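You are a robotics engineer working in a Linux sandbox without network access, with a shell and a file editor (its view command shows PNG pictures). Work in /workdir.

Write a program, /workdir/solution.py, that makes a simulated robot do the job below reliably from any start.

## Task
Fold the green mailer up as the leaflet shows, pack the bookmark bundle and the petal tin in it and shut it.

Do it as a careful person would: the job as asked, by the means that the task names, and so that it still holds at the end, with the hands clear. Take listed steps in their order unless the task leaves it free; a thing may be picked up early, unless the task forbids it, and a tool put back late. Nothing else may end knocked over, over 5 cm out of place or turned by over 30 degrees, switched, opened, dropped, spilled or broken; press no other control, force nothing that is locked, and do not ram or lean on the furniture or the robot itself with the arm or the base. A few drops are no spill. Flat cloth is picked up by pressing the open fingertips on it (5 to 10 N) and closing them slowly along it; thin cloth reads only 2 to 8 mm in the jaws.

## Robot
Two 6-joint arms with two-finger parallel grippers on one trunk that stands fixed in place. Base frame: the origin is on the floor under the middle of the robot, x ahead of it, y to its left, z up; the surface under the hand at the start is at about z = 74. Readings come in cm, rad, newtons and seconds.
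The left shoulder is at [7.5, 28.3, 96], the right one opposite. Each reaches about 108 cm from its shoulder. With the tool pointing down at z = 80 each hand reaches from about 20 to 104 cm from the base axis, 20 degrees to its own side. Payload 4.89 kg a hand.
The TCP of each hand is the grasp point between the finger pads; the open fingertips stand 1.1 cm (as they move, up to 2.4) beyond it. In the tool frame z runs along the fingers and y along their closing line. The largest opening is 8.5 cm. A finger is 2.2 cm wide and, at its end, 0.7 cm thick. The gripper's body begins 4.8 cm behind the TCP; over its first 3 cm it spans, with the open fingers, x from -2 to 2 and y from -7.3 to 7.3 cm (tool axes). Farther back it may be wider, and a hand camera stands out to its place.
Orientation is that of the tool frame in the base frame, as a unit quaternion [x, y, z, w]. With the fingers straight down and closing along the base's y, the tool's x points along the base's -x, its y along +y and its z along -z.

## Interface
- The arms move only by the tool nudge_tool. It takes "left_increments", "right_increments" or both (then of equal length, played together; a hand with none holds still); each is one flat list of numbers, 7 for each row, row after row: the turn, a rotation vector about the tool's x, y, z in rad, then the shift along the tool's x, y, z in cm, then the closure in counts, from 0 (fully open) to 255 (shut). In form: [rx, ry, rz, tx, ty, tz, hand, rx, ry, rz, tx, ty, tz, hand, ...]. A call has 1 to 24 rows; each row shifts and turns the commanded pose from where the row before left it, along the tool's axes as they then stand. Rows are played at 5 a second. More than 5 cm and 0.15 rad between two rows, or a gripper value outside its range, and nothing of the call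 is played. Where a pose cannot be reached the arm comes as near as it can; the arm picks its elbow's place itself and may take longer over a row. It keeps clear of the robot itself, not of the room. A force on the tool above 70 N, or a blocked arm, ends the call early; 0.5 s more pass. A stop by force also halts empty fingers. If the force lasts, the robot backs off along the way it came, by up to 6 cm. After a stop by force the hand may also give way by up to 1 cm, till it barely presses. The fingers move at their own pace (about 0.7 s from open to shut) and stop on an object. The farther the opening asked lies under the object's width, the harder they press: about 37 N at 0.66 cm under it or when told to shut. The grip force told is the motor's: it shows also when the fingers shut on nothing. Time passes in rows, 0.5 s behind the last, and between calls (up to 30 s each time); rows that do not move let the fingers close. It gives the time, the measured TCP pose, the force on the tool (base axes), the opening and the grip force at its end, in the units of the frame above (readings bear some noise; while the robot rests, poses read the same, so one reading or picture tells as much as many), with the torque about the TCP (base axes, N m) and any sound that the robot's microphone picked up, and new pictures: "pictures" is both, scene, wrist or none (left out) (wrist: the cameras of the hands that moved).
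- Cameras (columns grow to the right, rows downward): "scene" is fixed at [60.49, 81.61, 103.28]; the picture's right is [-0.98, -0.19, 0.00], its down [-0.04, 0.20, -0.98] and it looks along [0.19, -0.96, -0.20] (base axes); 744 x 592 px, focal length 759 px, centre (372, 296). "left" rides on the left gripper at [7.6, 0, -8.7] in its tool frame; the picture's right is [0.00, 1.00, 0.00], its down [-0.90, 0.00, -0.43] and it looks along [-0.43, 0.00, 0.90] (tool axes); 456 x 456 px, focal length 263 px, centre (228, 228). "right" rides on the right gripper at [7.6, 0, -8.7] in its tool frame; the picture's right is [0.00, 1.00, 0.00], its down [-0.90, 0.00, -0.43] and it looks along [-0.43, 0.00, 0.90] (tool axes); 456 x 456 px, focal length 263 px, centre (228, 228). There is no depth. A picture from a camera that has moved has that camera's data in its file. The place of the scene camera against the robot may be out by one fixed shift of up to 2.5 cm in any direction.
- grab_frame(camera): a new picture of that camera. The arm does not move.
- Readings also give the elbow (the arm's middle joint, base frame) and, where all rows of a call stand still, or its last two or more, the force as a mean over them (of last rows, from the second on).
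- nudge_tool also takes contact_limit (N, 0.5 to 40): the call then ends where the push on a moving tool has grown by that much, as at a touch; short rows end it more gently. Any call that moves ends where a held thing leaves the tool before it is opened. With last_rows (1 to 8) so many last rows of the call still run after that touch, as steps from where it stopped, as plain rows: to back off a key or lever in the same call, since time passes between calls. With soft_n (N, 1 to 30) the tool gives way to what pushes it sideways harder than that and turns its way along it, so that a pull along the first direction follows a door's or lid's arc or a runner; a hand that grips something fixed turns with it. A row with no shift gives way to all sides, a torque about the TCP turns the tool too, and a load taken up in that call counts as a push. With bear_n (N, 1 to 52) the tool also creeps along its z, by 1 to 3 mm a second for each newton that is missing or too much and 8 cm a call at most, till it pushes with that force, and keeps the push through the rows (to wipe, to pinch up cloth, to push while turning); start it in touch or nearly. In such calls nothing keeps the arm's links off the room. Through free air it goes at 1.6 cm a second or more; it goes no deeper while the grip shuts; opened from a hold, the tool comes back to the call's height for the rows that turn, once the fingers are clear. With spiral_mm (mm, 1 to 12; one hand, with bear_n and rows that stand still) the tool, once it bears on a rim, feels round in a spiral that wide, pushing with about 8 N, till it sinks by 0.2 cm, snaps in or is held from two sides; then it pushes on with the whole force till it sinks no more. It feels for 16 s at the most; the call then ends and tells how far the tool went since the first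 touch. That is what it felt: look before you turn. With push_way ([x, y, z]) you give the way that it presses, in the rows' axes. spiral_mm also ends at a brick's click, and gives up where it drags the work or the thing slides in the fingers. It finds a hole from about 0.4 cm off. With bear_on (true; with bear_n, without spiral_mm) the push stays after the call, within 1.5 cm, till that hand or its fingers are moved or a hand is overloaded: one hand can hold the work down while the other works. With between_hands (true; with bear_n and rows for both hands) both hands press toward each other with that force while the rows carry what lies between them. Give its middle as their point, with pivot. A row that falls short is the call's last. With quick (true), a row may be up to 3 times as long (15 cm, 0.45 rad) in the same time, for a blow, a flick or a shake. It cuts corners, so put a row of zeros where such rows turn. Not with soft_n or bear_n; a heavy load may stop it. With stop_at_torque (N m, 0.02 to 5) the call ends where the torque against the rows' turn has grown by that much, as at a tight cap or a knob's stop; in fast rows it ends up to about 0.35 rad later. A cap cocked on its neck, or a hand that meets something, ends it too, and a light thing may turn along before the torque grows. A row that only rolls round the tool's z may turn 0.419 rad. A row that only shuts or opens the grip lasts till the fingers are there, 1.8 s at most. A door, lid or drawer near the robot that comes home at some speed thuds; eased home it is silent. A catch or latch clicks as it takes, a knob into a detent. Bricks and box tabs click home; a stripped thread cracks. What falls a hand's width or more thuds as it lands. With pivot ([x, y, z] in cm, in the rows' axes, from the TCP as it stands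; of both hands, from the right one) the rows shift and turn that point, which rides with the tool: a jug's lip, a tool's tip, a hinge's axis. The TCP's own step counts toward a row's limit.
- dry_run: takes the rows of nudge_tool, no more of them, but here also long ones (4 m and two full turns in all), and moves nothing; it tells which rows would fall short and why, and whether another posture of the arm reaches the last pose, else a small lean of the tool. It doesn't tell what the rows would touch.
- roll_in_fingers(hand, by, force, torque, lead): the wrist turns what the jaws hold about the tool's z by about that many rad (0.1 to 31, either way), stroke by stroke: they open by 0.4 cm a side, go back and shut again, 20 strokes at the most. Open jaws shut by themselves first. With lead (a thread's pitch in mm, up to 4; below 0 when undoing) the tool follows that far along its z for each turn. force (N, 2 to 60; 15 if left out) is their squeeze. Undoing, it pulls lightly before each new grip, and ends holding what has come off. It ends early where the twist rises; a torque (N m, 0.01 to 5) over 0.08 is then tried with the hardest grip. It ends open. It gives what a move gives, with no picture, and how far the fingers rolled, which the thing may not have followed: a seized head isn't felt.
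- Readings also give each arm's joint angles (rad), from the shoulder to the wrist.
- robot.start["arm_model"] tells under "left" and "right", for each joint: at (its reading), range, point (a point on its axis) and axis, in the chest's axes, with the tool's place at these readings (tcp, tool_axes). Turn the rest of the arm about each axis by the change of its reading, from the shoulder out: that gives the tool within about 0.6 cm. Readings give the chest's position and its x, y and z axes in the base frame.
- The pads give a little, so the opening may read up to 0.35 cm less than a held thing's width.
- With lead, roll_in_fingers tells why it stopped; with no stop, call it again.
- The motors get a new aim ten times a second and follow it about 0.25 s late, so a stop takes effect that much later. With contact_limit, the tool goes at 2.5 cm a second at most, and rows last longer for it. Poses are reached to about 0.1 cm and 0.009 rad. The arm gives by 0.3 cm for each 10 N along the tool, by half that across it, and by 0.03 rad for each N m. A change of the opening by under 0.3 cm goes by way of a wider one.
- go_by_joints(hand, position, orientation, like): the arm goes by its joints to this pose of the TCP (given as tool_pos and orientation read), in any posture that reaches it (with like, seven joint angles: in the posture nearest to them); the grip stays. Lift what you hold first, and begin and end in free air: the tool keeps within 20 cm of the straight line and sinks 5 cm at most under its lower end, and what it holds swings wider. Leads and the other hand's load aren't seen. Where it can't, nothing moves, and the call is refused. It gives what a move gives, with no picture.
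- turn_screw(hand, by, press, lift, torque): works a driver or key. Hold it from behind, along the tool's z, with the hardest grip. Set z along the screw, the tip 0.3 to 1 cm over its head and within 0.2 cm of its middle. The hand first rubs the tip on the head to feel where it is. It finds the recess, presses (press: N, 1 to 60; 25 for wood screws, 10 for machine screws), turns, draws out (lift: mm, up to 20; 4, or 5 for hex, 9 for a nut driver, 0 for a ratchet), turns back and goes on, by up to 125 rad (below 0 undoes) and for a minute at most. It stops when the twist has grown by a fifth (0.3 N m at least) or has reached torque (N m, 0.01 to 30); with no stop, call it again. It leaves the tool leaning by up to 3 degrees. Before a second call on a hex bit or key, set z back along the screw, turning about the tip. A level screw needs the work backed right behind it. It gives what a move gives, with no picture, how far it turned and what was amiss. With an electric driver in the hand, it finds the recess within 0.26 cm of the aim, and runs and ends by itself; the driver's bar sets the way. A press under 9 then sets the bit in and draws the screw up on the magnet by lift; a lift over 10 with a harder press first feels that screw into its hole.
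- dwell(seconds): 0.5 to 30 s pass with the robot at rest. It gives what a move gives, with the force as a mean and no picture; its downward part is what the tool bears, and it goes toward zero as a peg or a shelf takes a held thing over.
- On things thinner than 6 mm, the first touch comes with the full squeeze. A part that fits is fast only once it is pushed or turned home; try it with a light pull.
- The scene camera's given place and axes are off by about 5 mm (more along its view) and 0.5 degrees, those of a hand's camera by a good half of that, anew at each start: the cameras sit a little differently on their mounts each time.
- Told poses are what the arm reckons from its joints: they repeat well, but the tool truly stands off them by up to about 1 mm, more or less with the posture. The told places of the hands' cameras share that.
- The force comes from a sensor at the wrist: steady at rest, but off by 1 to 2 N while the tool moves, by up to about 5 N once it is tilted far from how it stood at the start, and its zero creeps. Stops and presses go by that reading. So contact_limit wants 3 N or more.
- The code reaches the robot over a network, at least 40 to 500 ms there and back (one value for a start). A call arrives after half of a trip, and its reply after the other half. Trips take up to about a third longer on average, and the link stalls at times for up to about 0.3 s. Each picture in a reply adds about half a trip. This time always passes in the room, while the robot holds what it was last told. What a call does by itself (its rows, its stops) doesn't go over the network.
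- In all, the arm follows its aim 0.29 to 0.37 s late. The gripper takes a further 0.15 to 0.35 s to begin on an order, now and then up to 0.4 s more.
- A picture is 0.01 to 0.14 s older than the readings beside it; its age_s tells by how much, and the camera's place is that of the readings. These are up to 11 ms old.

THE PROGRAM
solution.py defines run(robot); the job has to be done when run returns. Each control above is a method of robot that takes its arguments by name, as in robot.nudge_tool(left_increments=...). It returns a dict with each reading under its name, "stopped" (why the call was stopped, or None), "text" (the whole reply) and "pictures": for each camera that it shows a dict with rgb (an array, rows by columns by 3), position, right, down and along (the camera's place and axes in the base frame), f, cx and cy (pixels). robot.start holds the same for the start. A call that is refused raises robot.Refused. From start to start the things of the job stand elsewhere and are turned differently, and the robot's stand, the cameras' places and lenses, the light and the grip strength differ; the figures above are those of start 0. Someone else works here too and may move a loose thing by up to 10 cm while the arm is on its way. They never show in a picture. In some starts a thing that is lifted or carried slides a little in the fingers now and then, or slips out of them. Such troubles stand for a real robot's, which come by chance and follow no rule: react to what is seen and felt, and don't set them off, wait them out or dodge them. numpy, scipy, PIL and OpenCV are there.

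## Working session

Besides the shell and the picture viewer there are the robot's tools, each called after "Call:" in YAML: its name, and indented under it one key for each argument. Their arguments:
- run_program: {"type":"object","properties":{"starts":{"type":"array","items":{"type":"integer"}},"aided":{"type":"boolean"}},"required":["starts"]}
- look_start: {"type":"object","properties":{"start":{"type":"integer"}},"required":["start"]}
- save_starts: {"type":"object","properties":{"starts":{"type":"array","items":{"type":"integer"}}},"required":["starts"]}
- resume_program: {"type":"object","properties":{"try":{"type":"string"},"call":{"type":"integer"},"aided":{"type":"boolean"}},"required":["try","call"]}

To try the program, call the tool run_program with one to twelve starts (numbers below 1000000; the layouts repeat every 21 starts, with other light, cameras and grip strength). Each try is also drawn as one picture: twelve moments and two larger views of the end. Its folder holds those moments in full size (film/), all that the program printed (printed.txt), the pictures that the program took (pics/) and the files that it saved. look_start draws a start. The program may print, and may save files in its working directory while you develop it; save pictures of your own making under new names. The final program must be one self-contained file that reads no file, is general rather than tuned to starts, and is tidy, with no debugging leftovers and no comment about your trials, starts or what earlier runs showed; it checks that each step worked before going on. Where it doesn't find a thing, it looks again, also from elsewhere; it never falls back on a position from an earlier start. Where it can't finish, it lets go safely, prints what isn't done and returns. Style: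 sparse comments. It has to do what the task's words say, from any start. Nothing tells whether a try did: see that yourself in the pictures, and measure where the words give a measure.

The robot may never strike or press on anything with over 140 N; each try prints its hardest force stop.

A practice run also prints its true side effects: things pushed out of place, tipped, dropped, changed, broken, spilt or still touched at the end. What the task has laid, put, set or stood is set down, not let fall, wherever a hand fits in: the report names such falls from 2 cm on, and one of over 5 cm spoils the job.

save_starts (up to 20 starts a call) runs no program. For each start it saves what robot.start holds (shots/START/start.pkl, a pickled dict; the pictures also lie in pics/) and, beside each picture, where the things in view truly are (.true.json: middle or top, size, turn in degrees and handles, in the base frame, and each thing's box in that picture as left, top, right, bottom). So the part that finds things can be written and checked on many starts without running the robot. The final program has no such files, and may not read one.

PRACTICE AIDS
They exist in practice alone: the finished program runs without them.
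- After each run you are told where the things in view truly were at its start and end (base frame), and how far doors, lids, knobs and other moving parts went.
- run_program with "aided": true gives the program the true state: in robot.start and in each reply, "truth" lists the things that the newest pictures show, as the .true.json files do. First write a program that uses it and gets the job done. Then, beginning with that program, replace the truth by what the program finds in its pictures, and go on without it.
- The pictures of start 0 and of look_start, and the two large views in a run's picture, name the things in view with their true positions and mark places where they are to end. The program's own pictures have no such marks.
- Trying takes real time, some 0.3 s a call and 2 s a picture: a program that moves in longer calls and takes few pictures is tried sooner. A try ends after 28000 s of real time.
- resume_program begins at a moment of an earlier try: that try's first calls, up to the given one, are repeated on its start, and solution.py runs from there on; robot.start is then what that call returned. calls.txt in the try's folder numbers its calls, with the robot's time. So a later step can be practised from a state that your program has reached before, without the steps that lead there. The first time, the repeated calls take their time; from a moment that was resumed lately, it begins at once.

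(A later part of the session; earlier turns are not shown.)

```bash
cd /workdir; cat dev/p/model.py dev/p/find.py
```

```text
def both_halves(half):
    return half + [(-x, y) for x, y in reversed(half)]


def cut_out():
    """Each panel of the blank: its parent, the way it sticks out, its outline from hinge to hinge."""
    panels = {
        "base": (None, None, both_halves([(9.32, -5.65), (9.32, 5.65)])),
        "front": ("base", -Y, both_halves([(9.02, -5.65), (9.02, -11.45)])),
        "back": ("base", Y, both_halves([(9.02, 5.65), (9.02, 11.45)])),
        "lid": ("back", Y, both_halves([(8.25, 11.45), (8.25, 22.37)])),
        "tuck": ("lid", Y, both_halves([(7.7, 22.37), (7.7, 25.3), (7.45, 26.4), (6.7, 27.2), (5.6, 27.5)])),
    }
    ear = [(9.02, 5.95), (13.75, 5.95), (14.2, 6.5), (14.2, 9.6), (11.75, 11.03), (9.02, 11.24)]
    one_side = {
        "front ear": ("front", [(x, -y) for x, y in ear]),
        "back ear": ("back", ear),
        "wing": ("lid", [(8.25, 11.6), (10.05, 12.4), (11.7, 14.1), (13.07, 16.3), (13.07, 20), (8.25, 21.72)]),
        "outer": ("base", [(9.32, -5.65), (15.13, -5.77), (15.13, 5.77), (9.32, 5.65)]),
        "top": ("outer", [(15.13, -5.45), (15.8, -5.4), (15.8, 5.4), (15.13, 5.45)]),
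        "inner": ("top", [(15.8, -5.32), (21.38, -5.05), (21.38, 5.05), (15.8, 5.32)]),
    }
    for side in NAME:
        for name, (parent, outline) in one_side.items():
            parent = (parent, side) if parent in one_side else parent
            panels[name, side] = (parent, side * X, [(side * x, y) for x, y in outline])
    return panels


class Panel:
    def __init__(self, parent, out, outline):
        self.parent, self.out = parent, out
        self.corners = np.array([(x, y, HALF) for x, y in outline])
        self.sides = np.roll(self.corners, -1, axis=0) - self.corners
        normals = np.cross(self.sides, UP) / np.linalg.norm(self.sides, axis=1, keepdims=True)
        self.normals = normals * np.sign((self.corners[0] - self.corners.mean(axis=0)) @ normals[0])

    def outside(self, points):
        """How far points of the flat blank lie outside this panel."""
        return (points @ self.normals.T - (self.corners * self.normals).sum(axis=1)).max(axis=-1)

    def rim(self, spacing=0.4):
        counts = (np.linalg.norm(self.sides, axis=1) / spacing).astype(int)
        points = [corner + side * (k + 0.5) / n for corner, side, n in zip(self.corners, self.sides, counts)
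                  for k in range(n)]
        return np.array(points), np.repeat(self.normals, counts, axis=0)


PANELS = {name: Panel(*spec) for name, spec in cut_out().items()}


def all_rims():
    """Points on the panels' rims: their panel, place and outward normal, and whose crease they lie on, if any."""
    rims = []
    for i, (name, panel) in enumerate(PANELS.items()):
        points, normals = panel.rim()
        crease = np.full(len(points), -1)
        for j, (other, neighbour) in enumerate(PANELS.items()):
            if other == panel.parent or neighbour.parent == name:
                crease[neighbour.outside(points + 0.02 * normals) < 0] = max(i, j)
        rims.append((np.full(len(points), i), points, normals, crease))
    return [np.concatenate(column) for column in zip(*rims)]


RIM_PANEL, RIM, RIM_NORMAL, RIM_CREASE = all_rims()


def carried(frames, panel, points):
    """Points of the flat blank, each carried along by its panel."""
    R, t = (np.array(column)[panel] for column in zip(*frames.values()))
    return np.einsum("nij,nj->ni", R, points) + t


class Mailer(Place):
    """The mailer's place and the angles of its creases."""

    def __init__(self, x, y, yaw, folds=None):
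        super().__init__(x, y, yaw)
        self.folds = {**dict.fromkeys(PANELS, 0.0), **(folds or {})}

    def stepped(self, steps):
        x, y = self.o[:2] + [steps.get(axis, 0) for axis in "xy"]
        folds = {name: angle + steps.get(name, 0) for name, angle in self.folds.items()}
        return Mailer(x, y, self.yaw + steps.get("yaw", 0), folds)

    def folded(self, folds):
        return Mailer(*self.o[:2], self.yaw, self.folds | folds)

    def moved_to(self, place):
        return Mailer(*place.o[:2], place.yaw, self.folds)

    def frames(self):
        """For each panel, the turn and shift that take the flat blank's points to the base frame."""
        frames = {"base": (self.M, self.o)}
        for name, panel in list(PANELS.items())[1:]:
            R, t = frames[panel.parent]
            fold = turn(np.cross(panel.out, UP), self.folds[name])
            frames[name] = R @ fold, t + R @ (panel.corners[0] - fold @ panel.corners[0])
        return frames


def hidden(frames, eye, points, beyond=False):
    """Whether some panel lies between the eye and each point, or anywhere along that ray."""
    blocked = np.zeros(len(points), bool)
    for name, (R, t) in frames.items():
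        start, rays = (eye - t) @ R, (points - eye) @ R
        depth = (HALF - start[2]) / (rays[:, 2] + 1e-9)
        near = beyond or depth < 1 - 0.1 / np.linalg.norm(rays, axis=1)
        blocked |= near & (depth > 0) & (PANELS[name].outside(start + depth[:, None] * rays) < 0.1)
    return blocked


class View:
    """The part of a hand's picture that its fingers leave free. mount corrects the camera's turn and place."""

    def __init__(self, picture, mount):
        self.rgb = np.asarray(picture["rgb"], np.float32)[:int(picture["cy"] + 0.08 * picture["f"])]
        self.told = np.array([picture[key] for key in ("right", "down", "along")], float)
        self.position, self.f = np.array(picture["position"], float), picture["f"]
        self.centre, self.mount = vec(picture["cx"], picture["cy"]) - 0.5, mount
        red, green, blue = cv2.split(cv2.GaussianBlur(self.rgb, (0, 0), 0.6))
        self.green = (green - red) / (green + red + 20)
        ratios = (red / (green + 1))[self.green > 2 * GREEN]
        self.foreign = red - green * (np.median(ratios) if ratios.size else 0.7)
        self.apart = self.foreign / (0.17 * green + 8)
        self.pink = (np.minimum(red - green, 2 * (blue - green) + 50)) / (red + green + 20)
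        self.white, self.light = np.log(blue + 10), np.log(red + green + 20)

    @property
    def eye(self):
        return self.position + self.mount[3:] @ self.told

    @property
    def axes(self):
        return Rotation.from_rotvec(self.mount[:3]).as_matrix() @ self.told

    def pixels(self, points):
        local = (points - self.eye) @ self.axes.T
        return self.centre + self.f * local[..., :2] / np.maximum(local[..., 2:], 1e-3)

    def on_level(self, pixel, z):
        ray = np.append((pixel - self.centre) / self.f, 1) @ self.axes
        return self.eye + ray * (z - self.eye[2]) / min(ray[2], -1e-3)

    def holds(self, pixels, margin=2):
        return ((pixels > margin) & (pixels < vec(*self.green.shape[::-1]) - 1 - margin)).all(axis=-1)

    @staticmethod
    def sample(image, pixels):
        return ndimage.map_coordinates(image, [pixels[..., 1], pixels[..., 0]], order=1, mode="nearest")

    def at(self, image, points):
        """The image's values at points of the room, NaN where they are out of view."""
        pixels = self.pixels(points)
        return np.where(self.holds(pixels), self.sample(image, pixels), np.nan)


class Outline:
    """The points where the green of a mailer should end in a view: at its silhouette and beside its cut edges."""

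    def __init__(self, mailer, view):
        def blocked(points, beyond=False):
            return hidden(frames, view.eye, carried(frames, RIM_PANEL, points), beyond)

        self.view, frames = view, mailer.frames()
        sight = np.array([(view.eye - t) @ R for R, t in frames.values()])[RIM_PANEL] - RIM
        distance = np.linalg.norm(sight, axis=1)
        face, bend = np.sign(sight[:, 2:]), np.array(list(mailer.folds.values()))[RIM_CREASE] * (RIM_CREASE >= 0)
        cut = (RIM_CREASE < 0) & (2 * HALF * (sight * RIM_NORMAL).sum(axis=1) * view.f > distance ** 2)
        corner = RIM + face * HALF * (UP - np.tan(np.radians(np.minimum(bend, 100)) / 2)[:, None] * RIM_NORMAL)
        free = ~cut & (np.abs(sight[:, 2]) > 0.15 * distance) & ((RIM_CREASE < 0) | (face[:, 0] < 0) & (bend > 30))
        free &= ~blocked(corner - 0.15 * RIM_NORMAL) & ~blocked(corner + 0.5 * RIM_NORMAL, True)
        cut &= ~blocked(RIM + 0.15 * RIM_NORMAL)
        kinds = [(free, corner, RIM_NORMAL)]
        kinds += [(cut & blocked(RIM + s * 3 * HALF * UP, True), RIM + s * HALF * UP, 0 * RIM - s * UP) for s in (1, -1)]
        keep, points, outward = (np.concatenate(column) for column in zip(*kinds))
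        panel, tangent = np.tile(RIM_PANEL, 3), np.tile(np.cross(RIM_NORMAL, UP), (3, 1))
        keep &= view.holds(view.pixels(carried(frames, panel, points)))
        self.panel, self.points = panel[keep], points[keep]
        self.at = self.pixels(frames)
        along, away = (self.pixels(frames, 0.05 * step[keep]) - self.at for step in (tangent, outward))
        across = along[:, ::-1] * vec(1, -1) / np.linalg.norm(along, axis=1, keepdims=True)
        self.across = across * np.sign((across * away).sum(axis=1, keepdims=True))
        self.scale = view.f / np.tile(distance, 3)[keep]

    def pixels(self, frames, step=0.0):
        return self.view.pixels(carried(frames, self.panel, self.points + step))

    def shift(self, frames):
        return ((self.pixels(frames) - self.at) * self.across).sum(axis=1)

    def edges(self, window):
        """How many pixels farther out the green does end, NaN where it doesn't within window cm."""
        if not len(self.at):
            return np.zeros(0)
        limit = np.maximum(window * self.scale, 1.5)[:, None]
        steps = np.arange(-np.ceil(limit.max()) - 2, np.ceil(limit.max()) + 2.1, 0.5)
        pixels = self.at[:, None] + steps[:, None] * self.across[:, None]
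        foreign, apart = self.view.sample(self.view.foreign, pixels), self.view.sample(self.view.apart, pixels)
        rise, steps = foreign[:, 6:-2] - foreign[:, 2:-6], steps[4:-4]
        ends = (apart[:, :-8] < 1) & (apart[:, 5:-3].clip(min=apart[:, 8:]) > 0.8) & (np.abs(steps) <= limit)
        ends &= (rise > 5) & (rise >= np.roll(rise, 1, axis=1)) & (rise >= np.roll(rise, -1, axis=1))
        best = (ends * np.minimum(rise, 30) / (1 + (steps / limit) ** 2)).argmax(axis=1).clip(1, len(steps) - 2)
        before, peak, after = (rise[np.arange(len(best)), best + k] for k in (-1, 0, 1))
        between = np.clip(0.25 * (after - before) / np.maximum(2 * peak - before - after, 1e-3), -0.25, 0.25)
        return np.where(ends.any(axis=1), steps[best] + between, np.nan)


def fit(mailer, views, spread, mounts=(), windows=(1.2, 0.8, 0.5, 0.3, 0.2, 0.15)):
    """Adjusts the values named in spread, each known about that well, and the given camera mounts."""
    mount_spread = [0.005] * 3 + [0.25] * 3
    sigma = np.array([*spread.values()] + mount_spread * len(mounts))
    moved = np.concatenate([np.zeros(len(spread)), *mounts])
    for window in windows:
        outlines, frames = [Outline(mailer, view) for view in views], mailer.frames()
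        found = np.concatenate([outline.edges(window) for outline in outlines])
        scale = np.concatenate([outline.scale for outline in outlines])
        slopes = []
        for name in spread:
            nudged = mailer.stepped({name: 1e-3}).frames()
            slopes.append(np.concatenate([outline.shift(nudged) for outline in outlines]) / 1e-3)
        for mount in mounts:
            for k in range(6):
                mount[k] += 1e-5
                slopes.append(np.concatenate([outline.shift(frames) for outline in outlines]) / 1e-5)
                mount[k] -= 1e-5
        seen = ~np.isnan(found)
        J, found, step = np.array(slopes).T[seen], found[seen], np.zeros(len(sigma))
        noise = np.maximum(0.4 * window * scale[seen], 0.5)
        for _ in range(5):
            weight = 1 / (noise ** 2 + (found - J @ step) ** 2) ** 2 * noise ** 2 / 4
            step = np.linalg.solve(J.T * weight @ J + np.diag(sigma ** -2.0), J.T * weight @ found - moved / sigma ** 2)
        moved += step
        mailer = mailer.stepped(dict(zip(spread, step)))
        for mount, change in zip(mounts, step[len(spread):].reshape(-1, 6)):
            mount += change
    return mailer


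def agreement(mailer, views, names=PANELS, window=0.2):
    """How many outline points of these panels the views confirm, and how many they should show."""
    chosen = [i for i, name in enumerate(PANELS) if name in names]
    outlines = [Outline(mailer, view) for view in views]
    met = np.concatenate([~np.isnan(outline.edges(window))[np.isin(outline.panel, chosen)] for outline in outlines])
    return met.sum(), len(met)


def grid(xs, ys, z):
    return np.stack(np.meshgrid(xs, ys, [z], indexing="ij"), axis=-1)[:, :, 0]


def off_blank(points):
    """How far points of the mailer's frame lie outside the flat blank."""
    return np.min([panel.outside(points) for panel in PANELS.values()], axis=0)


def green_map(views, z):
    """Cells of 1 cm on the table's level: 1 where the views show green, -1 where not, 0 where none shows it."""
    cells = grid(np.arange(10, 140), np.arange(-110, 110), z)
    votes = sum(np.nan_to_num(np.sign(view.at(view.green, cells) - GREEN)) for view in views)
    return cells, np.sign(votes).astype(np.float32)


def find_blank(views):
    cells, green = green_map(views, TABLE + 2 * HALF)
    around = grid(np.arange(-31, 32), np.arange(-31, 32), 0)
    found = []
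    for yaw in range(0, 360, 6):
        off = off_blank(around @ turn(UP, yaw))
        shape = np.select([off < 0.1, off < 3], [1.0, -1.0]).astype(np.float32)
        likeness = cv2.filter2D(green, -1, shape, borderType=cv2.BORDER_CONSTANT) / np.abs(shape).sum()
        found.append((likeness.max(), *cells.reshape(-1, 3)[likeness.argmax(), :2], yaw))
    likeness, x, y, yaw = max(found)
    if likeness < 0.45:
        return None
    return fit(Mailer(x, y, wrap(yaw)), views, dict(x=3, y=3, yaw=10), windows=(2, 1.2, 0.8, 0.5, 0.4))


def find_table_edge(views, blank):
    """The table's near edge as a place whose y points into the table, and how far it runs along x."""
    def brightening(inward, offset):
        foot = way(inward)[..., None, :] * offset[..., None, None] + TABLE * UP
        points = foot + way(inward - 90)[..., None, :] * along[:, None]
        step = 0.7 * way(inward)[..., None, :]
        seen = []
        for view in views:
            outer, inner, deeper = (view.at(view.light, points + k * step) for k in (-1, 1, 4))
            rise = inner - outer - np.maximum(deeper - inner, 0)
            seen.append(np.where(view.at(view.green, points + step) < GREEN, rise, np.nan))
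        return np.nan_to_num(np.fmax.reduce(np.clip(seen, -0.1, 0.5)))

    along, inward, offset = np.arange(-100.0, 100, 4), 0, 55
    for turns, shifts in ((np.arange(-64, 65, 1.0), np.arange(-35, 35, 1.0)), (np.arange(-1, 1, 0.1),) * 2):
        inward, offset = np.meshgrid(inward + turns, offset + shifts)
        score = brightening(inward, offset).sum(axis=-1)
        score[(way(inward) * blank.o).sum(axis=-1) < offset] = 0
        best = score >= 0.98 * score.max()
        inward, offset = np.median(inward[best]), np.median(offset[best])
    if score.max() < 2:
        return None
    along = np.arange(-100.0, 100)
    stretch = along[ndimage.median_filter(brightening(inward, offset), 9) > 0.2]
    return Place(*(offset * way(inward))[:2], inward - 90), (stretch.min(), stretch.max())


class Thing:
    """Something to pack: white on top, with a pink flower that far from its middle."""

    def __init__(self, name, length, width, height, flower):
        self.name, self.length, self.width, self.height, self.flower = name, length, width, height, flower
        self.round = length == width
        if self.round:
            self.normals = way(np.arange(0, 360, 12.0))
            self.rim = self.normals * (width / 2 - 0.2)
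        else:
            sides = [(x * X + s * width / 2 * Y, s * Y) for s in (-1, 1) for x in np.arange(-6, 6.1, 0.8) if abs(x) > 1.5]
            ends = [(s * length / 2 * X + y * Y, s * X) for s in (-1, 1) for y in np.arange(-1.75, 1.8, 0.5)]
            self.rim, self.normals = map(np.array, zip(*sides, *ends))
        self.place = None

    def likeness(self, view, centres, yaw, widths):
        M = turn(UP, yaw)
        inner, outer = (view.at(view.white, centres[:, None, None] + (self.rim + s * widths[:, None, None] * self.normals) @ M.T)
                        for s in (-1, 1))
        return np.nan_to_num(np.clip(inner - outer, -0.1, 0.25)).mean(axis=(1, 2)) / 0.25

    def match(self, view, flower):
        """The likeliest place of this thing round a flower, and its likeness from 0 to 1."""
        def best_of(candidates, span, widths):
            shifts = grid(np.linspace(-span, span, 11), np.linspace(-span, span, 11), 0).reshape(-1, 3)
            scores = [(self.likeness(view, centre + shifts, yaw, widths), centre, yaw) for centre, yaw in candidates]
            score, centre, yaw = max(scores, key=lambda entry: entry[0].max())
            return score.max(), centre + shifts[score.argmax()], yaw

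        yaws = [0] if self.round else np.arange(0, 360, 5.0)
        _, centre, yaw = best_of([(flower - self.flower * way(yaw), yaw) for yaw in yaws], 1.5, vec(0.5))
        yaws = [0] if self.round else yaw + np.arange(-4, 4.1)
        return best_of([(centre, yaw) for yaw in yaws], 0.5, vec(0.15, 0.3, 0.5))


def flowers(view, z, count=4):
    """The pinkest spots of a view, as points at height z."""
    pink, pixels = view.pink.copy(), np.indices(view.pink.shape)[::-1].transpose(1, 2, 0)
    for _ in range(count):
        peak = pixels.reshape(-1, 2)[pink.argmax()]
        off = np.linalg.norm(pixels - peak, axis=-1) * np.linalg.norm(view.on_level(peak, z) - view.eye) / view.f
        if pink.max() > PINK:
            yield view.on_level(pixels[(off < 2.5) & (pink >= 0.7 * pink.max())].mean(axis=0), z)
        pink[off < 3.5] = 0


def find_thing(thing, views, z=TABLE):
    """Where the thing lies on a surface at height z, or None."""
    found = [thing.match(view, flower) for view in views for flower in flowers(view, z + thing.height)]
    score, centre, yaw = max(found, key=lambda match: match[0], default=(0, None, None))
    return Place(*centre[:2], yaw) if score > 0.75 else None


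def relocate(mailer, views, step):
    """The mailer, folded as it is, where it best covers the green within twelve steps of its place."""
    frames, shifts = mailer.frames(), step * grid(np.arange(-12, 13), np.arange(-12, 13), 0).reshape(-1, 1, 3)
    inside, outside = (carried(frames, RIM_PANEL, RIM + k * RIM_NORMAL)[::4] for k in (-0.3 - step / 2, 0.6 + step / 2))
    probes = [(view, inside, 1) for view in views]
    probes += [(view, outside[~hidden(frames, view.eye, outside, True)], -1) for view in views]
    found = []
    for swing in step * np.arange(-30, 31, 5):
        likeness = 0
        for view, points, sign in probes:
            green = view.at(view.green, (points - mailer.o) @ turn(UP, swing).T + mailer.o + shifts)
            likeness += sign * np.nan_to_num(np.sign(green - GREEN)).sum(axis=1) / max(len(points), 1)
        found.append((likeness.max(), *shifts[likeness.argmax(), 0, :2], swing))
    _, x, y, swing = max(found)
    return mailer.stepped(dict(x=x, y=y, yaw=swing))


def confirmed(mailer, views, names=PANELS, share=0.55):
    met, due = agreement(mailer, views, names)
    return met >= share * due


def measure(mailer, views, loose, fast=()):
    """The mailer as the views show it. The creases in loose have just been worked, those in fast are locked."""
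    def merit(guess, window=0.2):
        met, due = agreement(guess, views, window=window)
        return met - 0.3 * due

    def fitted(guess, loose, windows):
        rough = dict(x=1, y=1, yaw=4) | {name: 8.0 for name in loose if name not in fast}
        return fit(fit(guess, views, rough, windows=windows), views, spread | rough, windows=(0.4, 0.3, 0.2, 0.15))

    spread = {name: 2.0 for name in list(PANELS)[1:] if name not in fast}
    moved = relocate(relocate(mailer, views, 1.0), views, 0.2)
    best = max(fitted(mailer, loose, (1.2, 0.8, 0.5)), fitted(moved, loose, (0.5,)), key=merit)
    for name in spread:
        if not confirmed(best, views, [name]):
            angles = [*range(-10, 121, 6), *best.folds[name] + np.arange(-9, 10, 2)]
            guess = max((best.folded({name: angle}) for angle in angles), key=lambda guess: merit(guess, 0.3))
            if merit(guess, 0.3) > merit(best, 0.3) + 4:
                best = max(best, fitted(guess, [name], (0.3,)), key=merit)
    return best
```

```bash
cd /workdir; cat dev/p/dev.py; cat dev/logs; cat dev/last; cat dev/mock.py; cat dev/lab.py
```

```text
import builtins, json, sys, time, traceback
np.set_printoptions(precision=2, suppress=True, linewidth=220)
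_log = open('log.txt', 'w')
def print(*a): builtins.print(*a, file=_log, flush=True)
def truth(r): return {t['name'].replace('green mailer ', '').replace('green ', ''): t for t in r.get('truth', [])}
TN = {'front': 'front wall', 'back': 'back wall', 'lid': 'lid', 'tuck': 'tuck'}
for _s in NAME:
    for _a, _b in (('front ear', 'front ear'), ('back ear', 'back ear'), ('wing', 'lid wing'), ('outer', 'outer wall'), ('top', 'wall top'), ('inner', 'inner wall')): TN[_a, _s] = NAME[_s] + ' ' + _b
def ab(n): return n[0].upper() if isinstance(n, str) else ('R' if n[1] > 0 else 'L') + ''.join(w[0] for w in n[0].split())
def true_folds(T):
    out = {}
    for k, n in TN.items():
        t = T.get(n) or (next((v for m, v in T.items() if 'tuck' in m), None) if k == 'tuck' else None)
        if t and 'now' in t: out[k] = t['now']
    m = T.get('mailer')
    if m and 'back' not in out and m['tilt'] < 3:
        seen = [k for k in ('lid', ('back ear', 1), ('back ear', -1), ('wing', 1), ('wing', -1)) if TN[k] in T and (k == 'lid' or k[0] != 'wing' or 'lid' in out)]
        def miss(B):
            fr = Mailer(*m['centre'][:2], m['yaw'], out | {'back': B}).frames()
            return sum(np.sum((fr[k][0] @ (PANELS[k].corners.min(0) + PANELS[k].corners.max(0)) / 2 + fr[k][1] - T[TN[k]]['centre']) ** 2) for k in seen)
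        if seen and any(T[TN[k]]['centre'][2] > 75 for k in seen): out['back'] = min(np.arange(40, 100, 1.), key=miss)
    return out
def angles(T):
    m = T.get('mailer'); s = ''
    if m: s = 'M %.1f %.1f %.1f %d t%s | ' % (m['centre'][0], m['centre'][1], m['centre'][2] - 74.1, m['yaw'], m['tilt'])
    return s + ' '.join('%s=%.0f' % (ab(k), a) for k, a in true_folds(T).items() if abs(a) >= 2.5)
class Spy:
    def __init__(s, robot, n=0): s.r = robot; s.n = n; s.start = robot.start; s.Refused = robot.Refused; s.T = truth(robot.start); s.shots = []
    def __getattr__(s, k):
        f = getattr(s.r, k)
        def g(**kw):
            s.n += 1; r = f(**kw)
            odd = [l for l in r['text'].split('\n') if l and not l.startswith(('left_', 'right_', 'chest', 'time_s', 'left joints', 'right joints')) and 'commanded pose now lies' not in l and not l.startswith('stops so far')]
            if odd and k not in ('grab_frame', 'dry_run'): print('  #%d NOTE' % s.n, ' / '.join(odd).replace('; the commanded pose is now the measured one', '')[:200])
            if k == 'grab_frame': s.T.update(truth(r)); s.shots.append((s.n, kw['camera']))
            else: s.T = {}
            return r
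        return g
def enc(v):
    if isinstance(v, np.ndarray): return {'@': 'arr', 'v': v.tolist()}
    if isinstance(v, np.generic): return v.item()
    if isinstance(v, dict): return {'@': 'dict', 'v': [[enc(a), enc(b)] for a, b in v.items()]}
    if isinstance(v, tuple): return {'@': 'tuple', 'v': [enc(a) for a in v]}
    if isinstance(v, list): return [enc(a) for a in v]
    if isinstance(v, (Place, Pose, Thing)): return {'@': type(v).__name__, 'v': enc(v.__dict__)}
    return v
def dec(v):
    if isinstance(v, list): return [dec(a) for a in v]
    if not isinstance(v, dict): return v
    k, v = v['@'], v['v']
    if k == 'arr': return np.array(v)
    if k == 'dict': return {dec(a): dec(b) for a, b in v}
    if k == 'tuple': return tuple(dec(v))
    o = object.__new__(globals()[k]); o.__dict__.update(dec(v)); return o
OPT = dict(trace=(), snap=(), fix=False, until=99)
class DevJob(Job):
    def say(s, *a): print('#%d %.0fs' % (s.arms.robot.n, s.arms.now['time_s']), *a)
    def where(s):
        f = sys._getframe(2)
        while f.f_code.co_name in ('work', 'do', 'press', 'grab_front', 'drop_front', 'look', 'grab_wall', 'drop_wall', '<lambda>'): f = f.f_back
        return f.f_code.co_name, f.f_lineno - f.f_code.co_firstlineno
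    def snap(s):
        r = s.arms.robot; return angles(truth(r.grab_frame(camera='scene')))
    def work(s, paths, **o):
        name, line = s.where()
        try: Job.work(s, paths, **o)
        finally:
            if name in OPT['trace'] or name in OPT['snap']:
                a = s.arms; t = ' '.join('%s%s F%s%s' % (NAME[h][0], '*' * (h in paths), np.round(s.box.M.T @ a.force(h)).astype(int), ' g%.2f' % a.gap(h) if a.gap(h) > .01 else '') for h in NAME)
                s.say(name, line, t, s.snap() if name in OPT['snap'] else '')
    def compare(s, tag):
        T = s.arms.robot.T; m = T.get('mailer'); b = s.box
        if not m: return s.say(tag, 'est %.1f %.1f %.0f' % (*b.o[:2], b.yaw), ' '.join('%s=%.0f' % (ab(k), a) for k, a in b.folds.items() if abs(a) > 4))
        e = b.M.T @ (b.o - m['centre']); F = true_folds(T); dy = wrap(b.yaw - m['yaw'])
        s.say(tag, angles(T), '| err %.2f %.2f %.1f' % (e[0], e[1], dy), ' '.join('%s%+.0f' % (ab(k), b.folds[k] - a) for k, a in F.items() if abs(b.folds[k] - a) > 2.5))
        if OPT['fix']:
            if np.hypot(*e[:2]) > .25 or abs(dy) > 1.6: s.box = b.moved_to(Place(*m['centre'][:2], m['yaw'])); s.say('FIXED')
            s.box = s.box.folded(F)
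    def look(s, *a, **k):
        name, line = s.where(); n = len(s.arms.robot.shots); before = s.box
        try: return Job.look(s, *a, **k)
        finally:
            json.dump(enc(dict(before=before, args=list(a), after=s.box, shots=s.arms.robot.shots[n:], mounts=s.mounts, truth=s.arms.robot.T, name=name)), open('look_%03d.json' % s.arms.robot.n, 'w'))
            s.compare('look ' + name)
    def let_go(s):
        e = sys.exc_info()[1]; s.say('SETBACK', e, '<'.join('%s:%d' % (f.f_code.co_name, n - f.f_code.co_firstlineno) for f, n in list(traceback.walk_tb(e.__traceback__))[::-1] if f.f_code.co_name not in ('move', 'work', 'do', '<lambda>', 'insist')) if e else '', 'g %.2f %.2f' % (s.arms.gap(1), s.arms.gap(-1))); Job.let_go(s)
    def draw_near(s, *a): s.say('draw_near', *a[1:]); Job.draw_near(s, *a)
    def look_at_blank(s): Job.look_at_blank(s); f, OPT['fix'] = OPT['fix'], False; s.compare('blank'); OPT['fix'] = f
    def slide_blank(s):
        Job.slide_blank(s); b = s.box; s.say('cage', *[(b.local(a.p)[:2].round(), int(a.R[2, 2] > -.9)) for a in s.arms.aim.values()], 'to', b.o[:2], round(b.yaw))
    def calibrate(s):
        if OPT.get('nocal'): return
        T = s.arms.robot.T; Job.calibrate(s); s.arms.robot.T = T; s.compare('calibrated')
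    def spot(s, thing, *a):
        r = Job.spot(s, thing, *a); t = s.arms.robot.T.get(thing.name); p = thing.place
        s.say('spot', thing.name[-6:], p.o[:2], '%.0f' % p.yaw, 'err %s %.0f' % (p.o[:2] - t['centre'][:2], 0 if thing.round else wrap(p.yaw - t['yaw'])) if t else '')
        return r
def run(robot):
    ck = globals().get('CK'); job = DevJob(Spy(robot, ck['n'] if ck else 0)); first = 0
    if ck:
        d = dec(ck['state']); job.arms.aim = d.pop('aim'); job.__dict__.update(d); first = ck['step']
    steps = job.steps()
    try:
        for i in range(first, min(len(steps), OPT['until'])):
            steps[i][1](); job.say('DONE', i, steps[i][0][:24], 'cpu %.0f' % time.process_time())
            json.dump(dict(n=job.arms.robot.n, step=i + 1, state=enc({**{k: v for k, v in job.__dict__.items() if k != 'arms'}, 'aim': job.arms.aim})), open('ck_%d.json' % (i + 1), 'w'))
    except Exception as e:
        job.say('TROUBLE', repr(e), ' < '.join('%s:%d' % (f.name, f.lineno) for f in traceback.extract_tb(e.__traceback__)[::-1]))
#!/bin/bash
# logs run [grep] [width]
for d in /workdir/runs/$1*/; do echo "== $(basename $d)"; cat $d/log.txt | sed -E 's/  +/ /g; s/\[ /[/g; s/ \]/]/g; s/-0\. /0 /g; s/\. / /g; s/\.\]/]/g; s/Rfe=9[01] //; s/Lfe=9[01] //; s/ Ro=90 Rt=8[01] Ri=9[89]/ R-ok/; s/ Lo=90 Lt=8[01] Li=9[89]/ L-ok/; s/ 0\.[01] (-?[0-9]+) t0 \|/ \1/; s/look //; s/array//g' | grep -v DONE | grep -E "${2:-.}" | cut -c1-${3:-170}; done
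#!/bin/bash
d=$(ls -d /workdir/runs/${2}*/ | tail -1); f=$(find $d -name log.txt | head -1); cat $f | sed -E 's/  +/ /g; s/\[ /[/g; s/ \]/]/g; s/-0\. /0 /g; s/\. / /g; s/\.\]/]/g' | cut -c1-${1:-250}
"""offline robot: follows the rows by IK, tells reach, wrist and clearance"""
import numpy as np, pickle, sys, importlib.util
from scipy.spatial.transform import Rotation as Rot
S=pickle.load(open('/workdir/shots/4/start.pkl','rb'))
def fk(h,q):
    m=S['arm_model'][h]; R=np.eye(3); t=np.zeros(3); J=[]
    for i in range(7):
        if i==2: continue
        ax=np.array(m['axis'][i]); ax=ax/np.linalg.norm(ax); pt=np.array(m['point'][i])
        J.append((R@ax,R@pt+t)); Ri=Rot.from_rotvec(ax*(q[len(J)-1]-m['at'][i])).as_matrix()
        t=t+R@(pt-Ri@pt); R=R@Ri
    p=R@np.array(m['tcp'])+t
    Jm=np.array([np.r_[np.cross(a,p-o),a*20] for a,o in J]).T
    return p+[0,0,96],R@np.array(m['tool_axes']).T,Jm,[o+[0,0,96] for a,o in J]
def ik(h,q,p,R):
    rg=np.array([r for i,r in enumerate(S['arm_model'][h]['range']) if i!=2])
    for _ in range(25):
        pp,RR,J,_=fk(h,q); e=np.r_[p-pp,20*Rot.from_matrix(R@RR.T).as_rotvec()]
        if np.linalg.norm(e)<.01: break
        d=np.linalg.solve(J.T@J+.5*np.eye(6),J.T@e); q=np.clip(q+d/max(1,np.abs(d).max()/.3),rg[:,0],rg[:,1])
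    return q,np.linalg.norm(e)
def wrist_low(h,q):
    p,R,J,O=fk(h,q); return min(O[3][2],(p-24.2*R[:,2])[2])-74
def arm_y(h,q):
    p,R,J,O=fk(h,q); m=S['arm_model'][h]; a=J[3:,1]/20; a2=J[3:,4]/20
    def cyl(c,ax,l,r): return c[1]-l*abs(ax[1])-r*np.sqrt(max(0,1-ax[1]**2))
    return min(cyl(O[3],a,5.5,4.2),cyl(O[2],a,6.5,5.8),cyl(O[4],a2,5.5,4.0),cyl(p-24.2*R[:,2],R[:,2],5.5,4.0))
def boxpts(x,y,s,d=.7):
    g=[np.linspace(a,b,max(2,int((b-a)/d)+2)) for a,b in (x,y,s)]
    P=np.stack(np.meshgrid(*g,indexing='ij'),-1); m=np.ones(P.shape[:3],bool); m[1:-1,1:-1,1:-1]=False
    return P[m]
def handpts(gap):
    """points (x,y,s behind the shut tip); second result: which are the fingertips"""
    s0=5.69-np.sqrt(5.715**2-(gap/2-.55)**2); g=gap/2; out=[]
    for sg in (-1,1):
        out+=[boxpts((-1.1,1.1),(g,g+.65),(s0,s0+3.7),.4)*[1,sg,1],boxpts((-1.1,1.1),(g+.65,g+1.25),(s0+.65,s0+3.7),.4)*[1,sg,1]]
        k=6.1+1.2*min(1,gap/6)
        for t in np.linspace(0,1,8):
            y=g+2.6+t*(k-g-2.6); s=s0+4.6+t*4.1
            out.append(boxpts((-1.35-.35*t,1.35+.35*t),(y-1.5,y),(s-.4,s+.4))*[1,sg,1])
        out.append(boxpts((-1.7,1.7),(1,k),(s0+8.7,11.5),1)*[1,sg,1])
    a=np.linspace(0,6.28,24)
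    for s in np.arange(9,31,1.): out.append(np.c_[np.cos(a),np.sin(a),0*a]*(3.75 if s>=12 else 2)+[0,0,s])
    out+=[boxpts((6.2,9.3),(-1.6,1.6),(10.8,14.2),1),boxpts((-5.8,-3.3),(-2,2),(10.3,14.3),1)]
    P=np.vstack(out); return P,P[:,2]<s0+2
def world(tcp,R,gap):
    P,tip=handpts(gap); return tcp+(P*[1,1,-1]+[0,0,2.4])@R.T,tip
from scipy.spatial import cKDTree
import os
DBG=[int(v) for v in os.environ.get("DBG","").split()]
class Mock:
    class Refused(Exception): pass
    def __init__(s,box):
        s.box=box; s.q={h:np.array([v for i,v in enumerate(S['arm_model'][h]['at']) if i!=2]) for h in('left','right')}
        s.P={h:fk(h,s.q[h])[:2] for h in s.q}; s.g={h:8.53 for h in s.q}; s.n=0; s.t=0; s.start=s.reply(); s.start['arm_model']=S['arm_model']; s.job=None; s.hold=0; s.trav={}
    def reply(s):
        r={'stopped':None,'text':'','time_s':s.t,'pictures':{},'truth':[dict(name='green mailer',centre=[s.box[0],s.box[1],74.1],yaw=s.box[2],tilt=0)]}
        for h in s.q: r.update({h+'_tool_pos':s.P[h][0],h+'_orientation':Rot.from_matrix(s.P[h][1]).as_quat(),h+'_wrist_force':np.zeros(3),h+'_finger_gap':s.g[h]})
        return r
    def grab_frame(s,**k): s.n+=1; return s.reply()
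    def dwell(s,**k): s.n+=1; return s.reply()
    def nudge_tool(s,**k):
        s.n+=1; rows={h:np.reshape(k[h+'_increments'],(-1,7)) for h in s.q if h+'_increments' in k}; n=len(next(iter(rows.values()))); s.t+=n/5+.7
        hh=lo=s5=wz=cd=wy=99; err=q6=0
        f=sys._getframe(1); names=[]
        while f:
            if f.f_code.co_filename.endswith('solution.py'): names.append((f.f_code.co_name,f.f_lineno-f.f_code.co_firstlineno))
            f=f.f_back
        trav=any(a=='travel' for a,b in names); watch=[h for h in rows if trav or s.trav.get(h)]
        for h in rows: s.trav[h]=trav
        for i in range(n):
            for h in rows:
                r=rows[h][i]; assert np.linalg.norm(r[:3])<=.15 and np.linalg.norm(r[3:6])<=5,r
                p,R=s.P[h]; s.P[h]=(p+R@r[3:6],R@Rot.from_rotvec(r[:3]).as_matrix()); s.g[h]=max(8.53*(1-r[6]/255),s.hold)
                s.q[h],e=ik(h,s.q[h],*s.P[h]); err=max(err,e); s5=min(s5,abs(np.sin(s.q[h][4]))); q6=max(q6,abs(s.q[h][5])); wz=min(wz,wrist_low(h,s.q[h]))
            if 'right' in rows: wy=min(wy,arm_y('right',s.q['right']))
            if s.n in DBG: print(s.n,i,round(arm_y('right',s.q['right']),1),[(h,np.degrees(s.q[h]).round(),s.P[h][0].round(1)) for h in rows])
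            W={h:world(*s.P[h],s.g[h]) for h in s.q}
            hh=min(hh,cKDTree(W['left'][0][::3]).query(W['right'][0][::3],distance_upper_bound=8)[0].min())
            for h in rows: lo=min(lo,W[h][0][~W[h][1],2].min()-74)
            if s.job and s.job.box:
                for h in watch:
                    for name,(R,t) in s.job.box.frames().items():
                        L=(W[h][0]-t)@R; cd=min(cd,np.hypot(np.maximum(s.m.PANELS[name].outside(L),0),L[:,2]-.15).min())
        bad=[t for t,c in (('WALL %.1f'%wy,wy<float(os.environ.get('WALL',-56.5))),('IK %.1f'%err,err>.1),('hands %.1f'%hh,hh<3),('low %.1f'%lo,lo<.8),('card %.1f'%cd,cd<2),('wrist %.1f'%wz,wz<10),('sing %.2f'%s5,s5<.3),('q6 %.0f'%np.degrees(q6),q6>2.95)) if c]
        if bad and not getattr(s,'quiet',0): print('  call',s.n,'<'.join('%s:%d'%x for x in names if x[0] not in('g','play','move','work','do','run','<lambda>','insist')),'+'.join(h[0] for h in rows),*bad)
        return s.reply()
EDGE={2:65,10:64.5,12:64.5,16:65}
def go(layout,until=99,first=0):
    import json
    sp=importlib.util.spec_from_file_location('sol','/workdir/solution.py'); m=importlib.util.module_from_spec(sp); sp.loader.exec_module(m)
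    T={x['name']:x for x in json.load(open(f'/workdir/shots/{layout}/pics/000_scene.true.json'))['things']}
    for k in('left','right'): T.update({x['name']:x for x in json.load(open(f'/workdir/shots/{layout}/pics/000_{k}.true.json'))['things']})
    r=Mock([0,0,0]); r.m=m
    class J(m.Job):
        def views(s,poses): s.travel(poses); r.t+=.5*len(poses); return []
        def survey(s):
            sv=s.survey_views(); next(sv)
            if os.environ.get('SURVEY'): list(sv)
            t=T['green mailer']; s.box=m.Mailer(*t['centre'][:2],t['yaw'])
            s.edge=m.Place(EDGE.get(layout,59.5),0,-90) if layout!=7 else m.Place(42.9,-42.1,-134.5); s.extent=((-50,68) if layout in(3,6,8,10,12,13,15,16,20) else (-60,58)) if layout!=7 else(-69,51)
            if os.environ.get('SHORT'): s.extent=(-50,68)
            for th in(s.bundle,s.tin): th.place=m.Place(*T[th.name]['centre'][:2],T[th.name]['yaw'])
        def look_at_blank(s): s.views_of_box(m.NAME,50); r.quiet or print('   blank',s.box.o[:2].round(),round(s.box.yaw))
        def check_grip(s,*a): pass
        def pick(s,thing): r.hold=thing.width; return m.Job.pick(s,thing)
        def carry(s,thing,*a): p=thing.place.o[:2].round(); m.Job.carry(s,thing,*a); r.hold=0; r.quiet or print('   carry',thing.name,p,thing.place.o[:2].round())
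        def draw_near(s,*a): r.quiet or print('   draw',a[1:]); m.Job.draw_near(s,*a)
    m.fit=m.measure=lambda b,*a,**k:b
    m.confirmed=lambda *a,**k:True
    m.find_thing=lambda th,v,z=74:th.place if z==74 else j.box
    j=J(r); r.job=j
    try:
        for i,(w,f) in enumerate(j.steps()[:until]):
            r.quiet=i<first; f()
    except m.Trouble as t: print('TROUBLE',w,t)
    print('layout',layout,'calls',r.n,'time %.0f'%r.t)
if __name__=='__main__':
    import os; os.chdir('/workdir/tmp')
    for l in sys.argv[3:]: go(int(l),int(sys.argv[2]),int(sys.argv[1]))
import sys,glob,json,time,re; sys.path.insert(0,'/workdir/dev')
from vis import load
from sheet import sheet
import os
for part in ['core','model']+[p for p in ('find','push') if os.path.exists(f'/workdir/dev/p/{p}.py')]: exec(compile(open(f'/workdir/dev/p/{part}.py').read(),part,'exec'))
np.set_printoptions(precision=2,suppress=True,linewidth=200)
def true(start):
    t=json.load(open(f'/workdir/shots/{start%21}/pics/000_scene.true.json')); t=t if isinstance(t,list) else t.get('things',t)
    return {x['name']:x for x in t}
def views_of(files,mounts):
    out=[]
    for f in files:
        v=View(load(f),mounts[f.split('_')[-1][:-4]]); v.file=f; out.append(v)
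    return out
def newmounts(): return {k:np.zeros(6) for k in('left','right','scene')}
def draw(m,v,k=2,w=.2):
    im=cv2.resize(v.rgb.astype(np.uint8)[:,:,::-1],None,fx=k,fy=k,interpolation=cv2.INTER_CUBIC); o=Outline(m,v); e=o.edges(w)
    for p,d in zip(o.at,e): cv2.circle(im,tuple(((p+.5)*k*16-8).astype(int)),20,(0,0,255) if np.isnan(d) else (255,255,0),-1,cv2.LINE_AA,4)
    return im
_src=open('/workdir/dev/p/dev.py').read(); exec(_src[_src.index('def truth'):_src.index('class Spy')]); exec(_src[_src.index('def enc'):_src.index('OPT =')])
def looks(d):
    calls=[int(l.split()[0]) for l in open(d+'/calls.txt') if 'grab_frame' in l]; pics=[f for f in sorted(glob.glob(d+'/pics/*.png')) if '/000_' not in f]
    of=dict(zip(calls[::-1],pics[::-1])); out=[]
    for f in sorted(glob.glob(d+'/look_*.json')):
        L=dec(json.load(open(f))); M={NAME[k]:v for k,v in L['mounts'].items()}
        L['files']=[of[n] for n,c in L['shots'] if c!='scene']; L['views']=views_of(L['files'],M); L['n']=f[-8:-5]; out.append(L)
    return out
def errs(b,T):
    m=T.get('mailer'); F=true_folds(T)
    s='no truth'
    if m: e=b.M.T@(b.o-m['centre']); s='%.2f %.2f %.1f'%(e[0],e[1],wrap(b.yaw-m['yaw']))
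    return s+' '+' '.join('%s%+.0f'%(ab(k),b.folds[k]-a) for k,a in F.items() if abs(b.folds[k]-a)>2.5)
```

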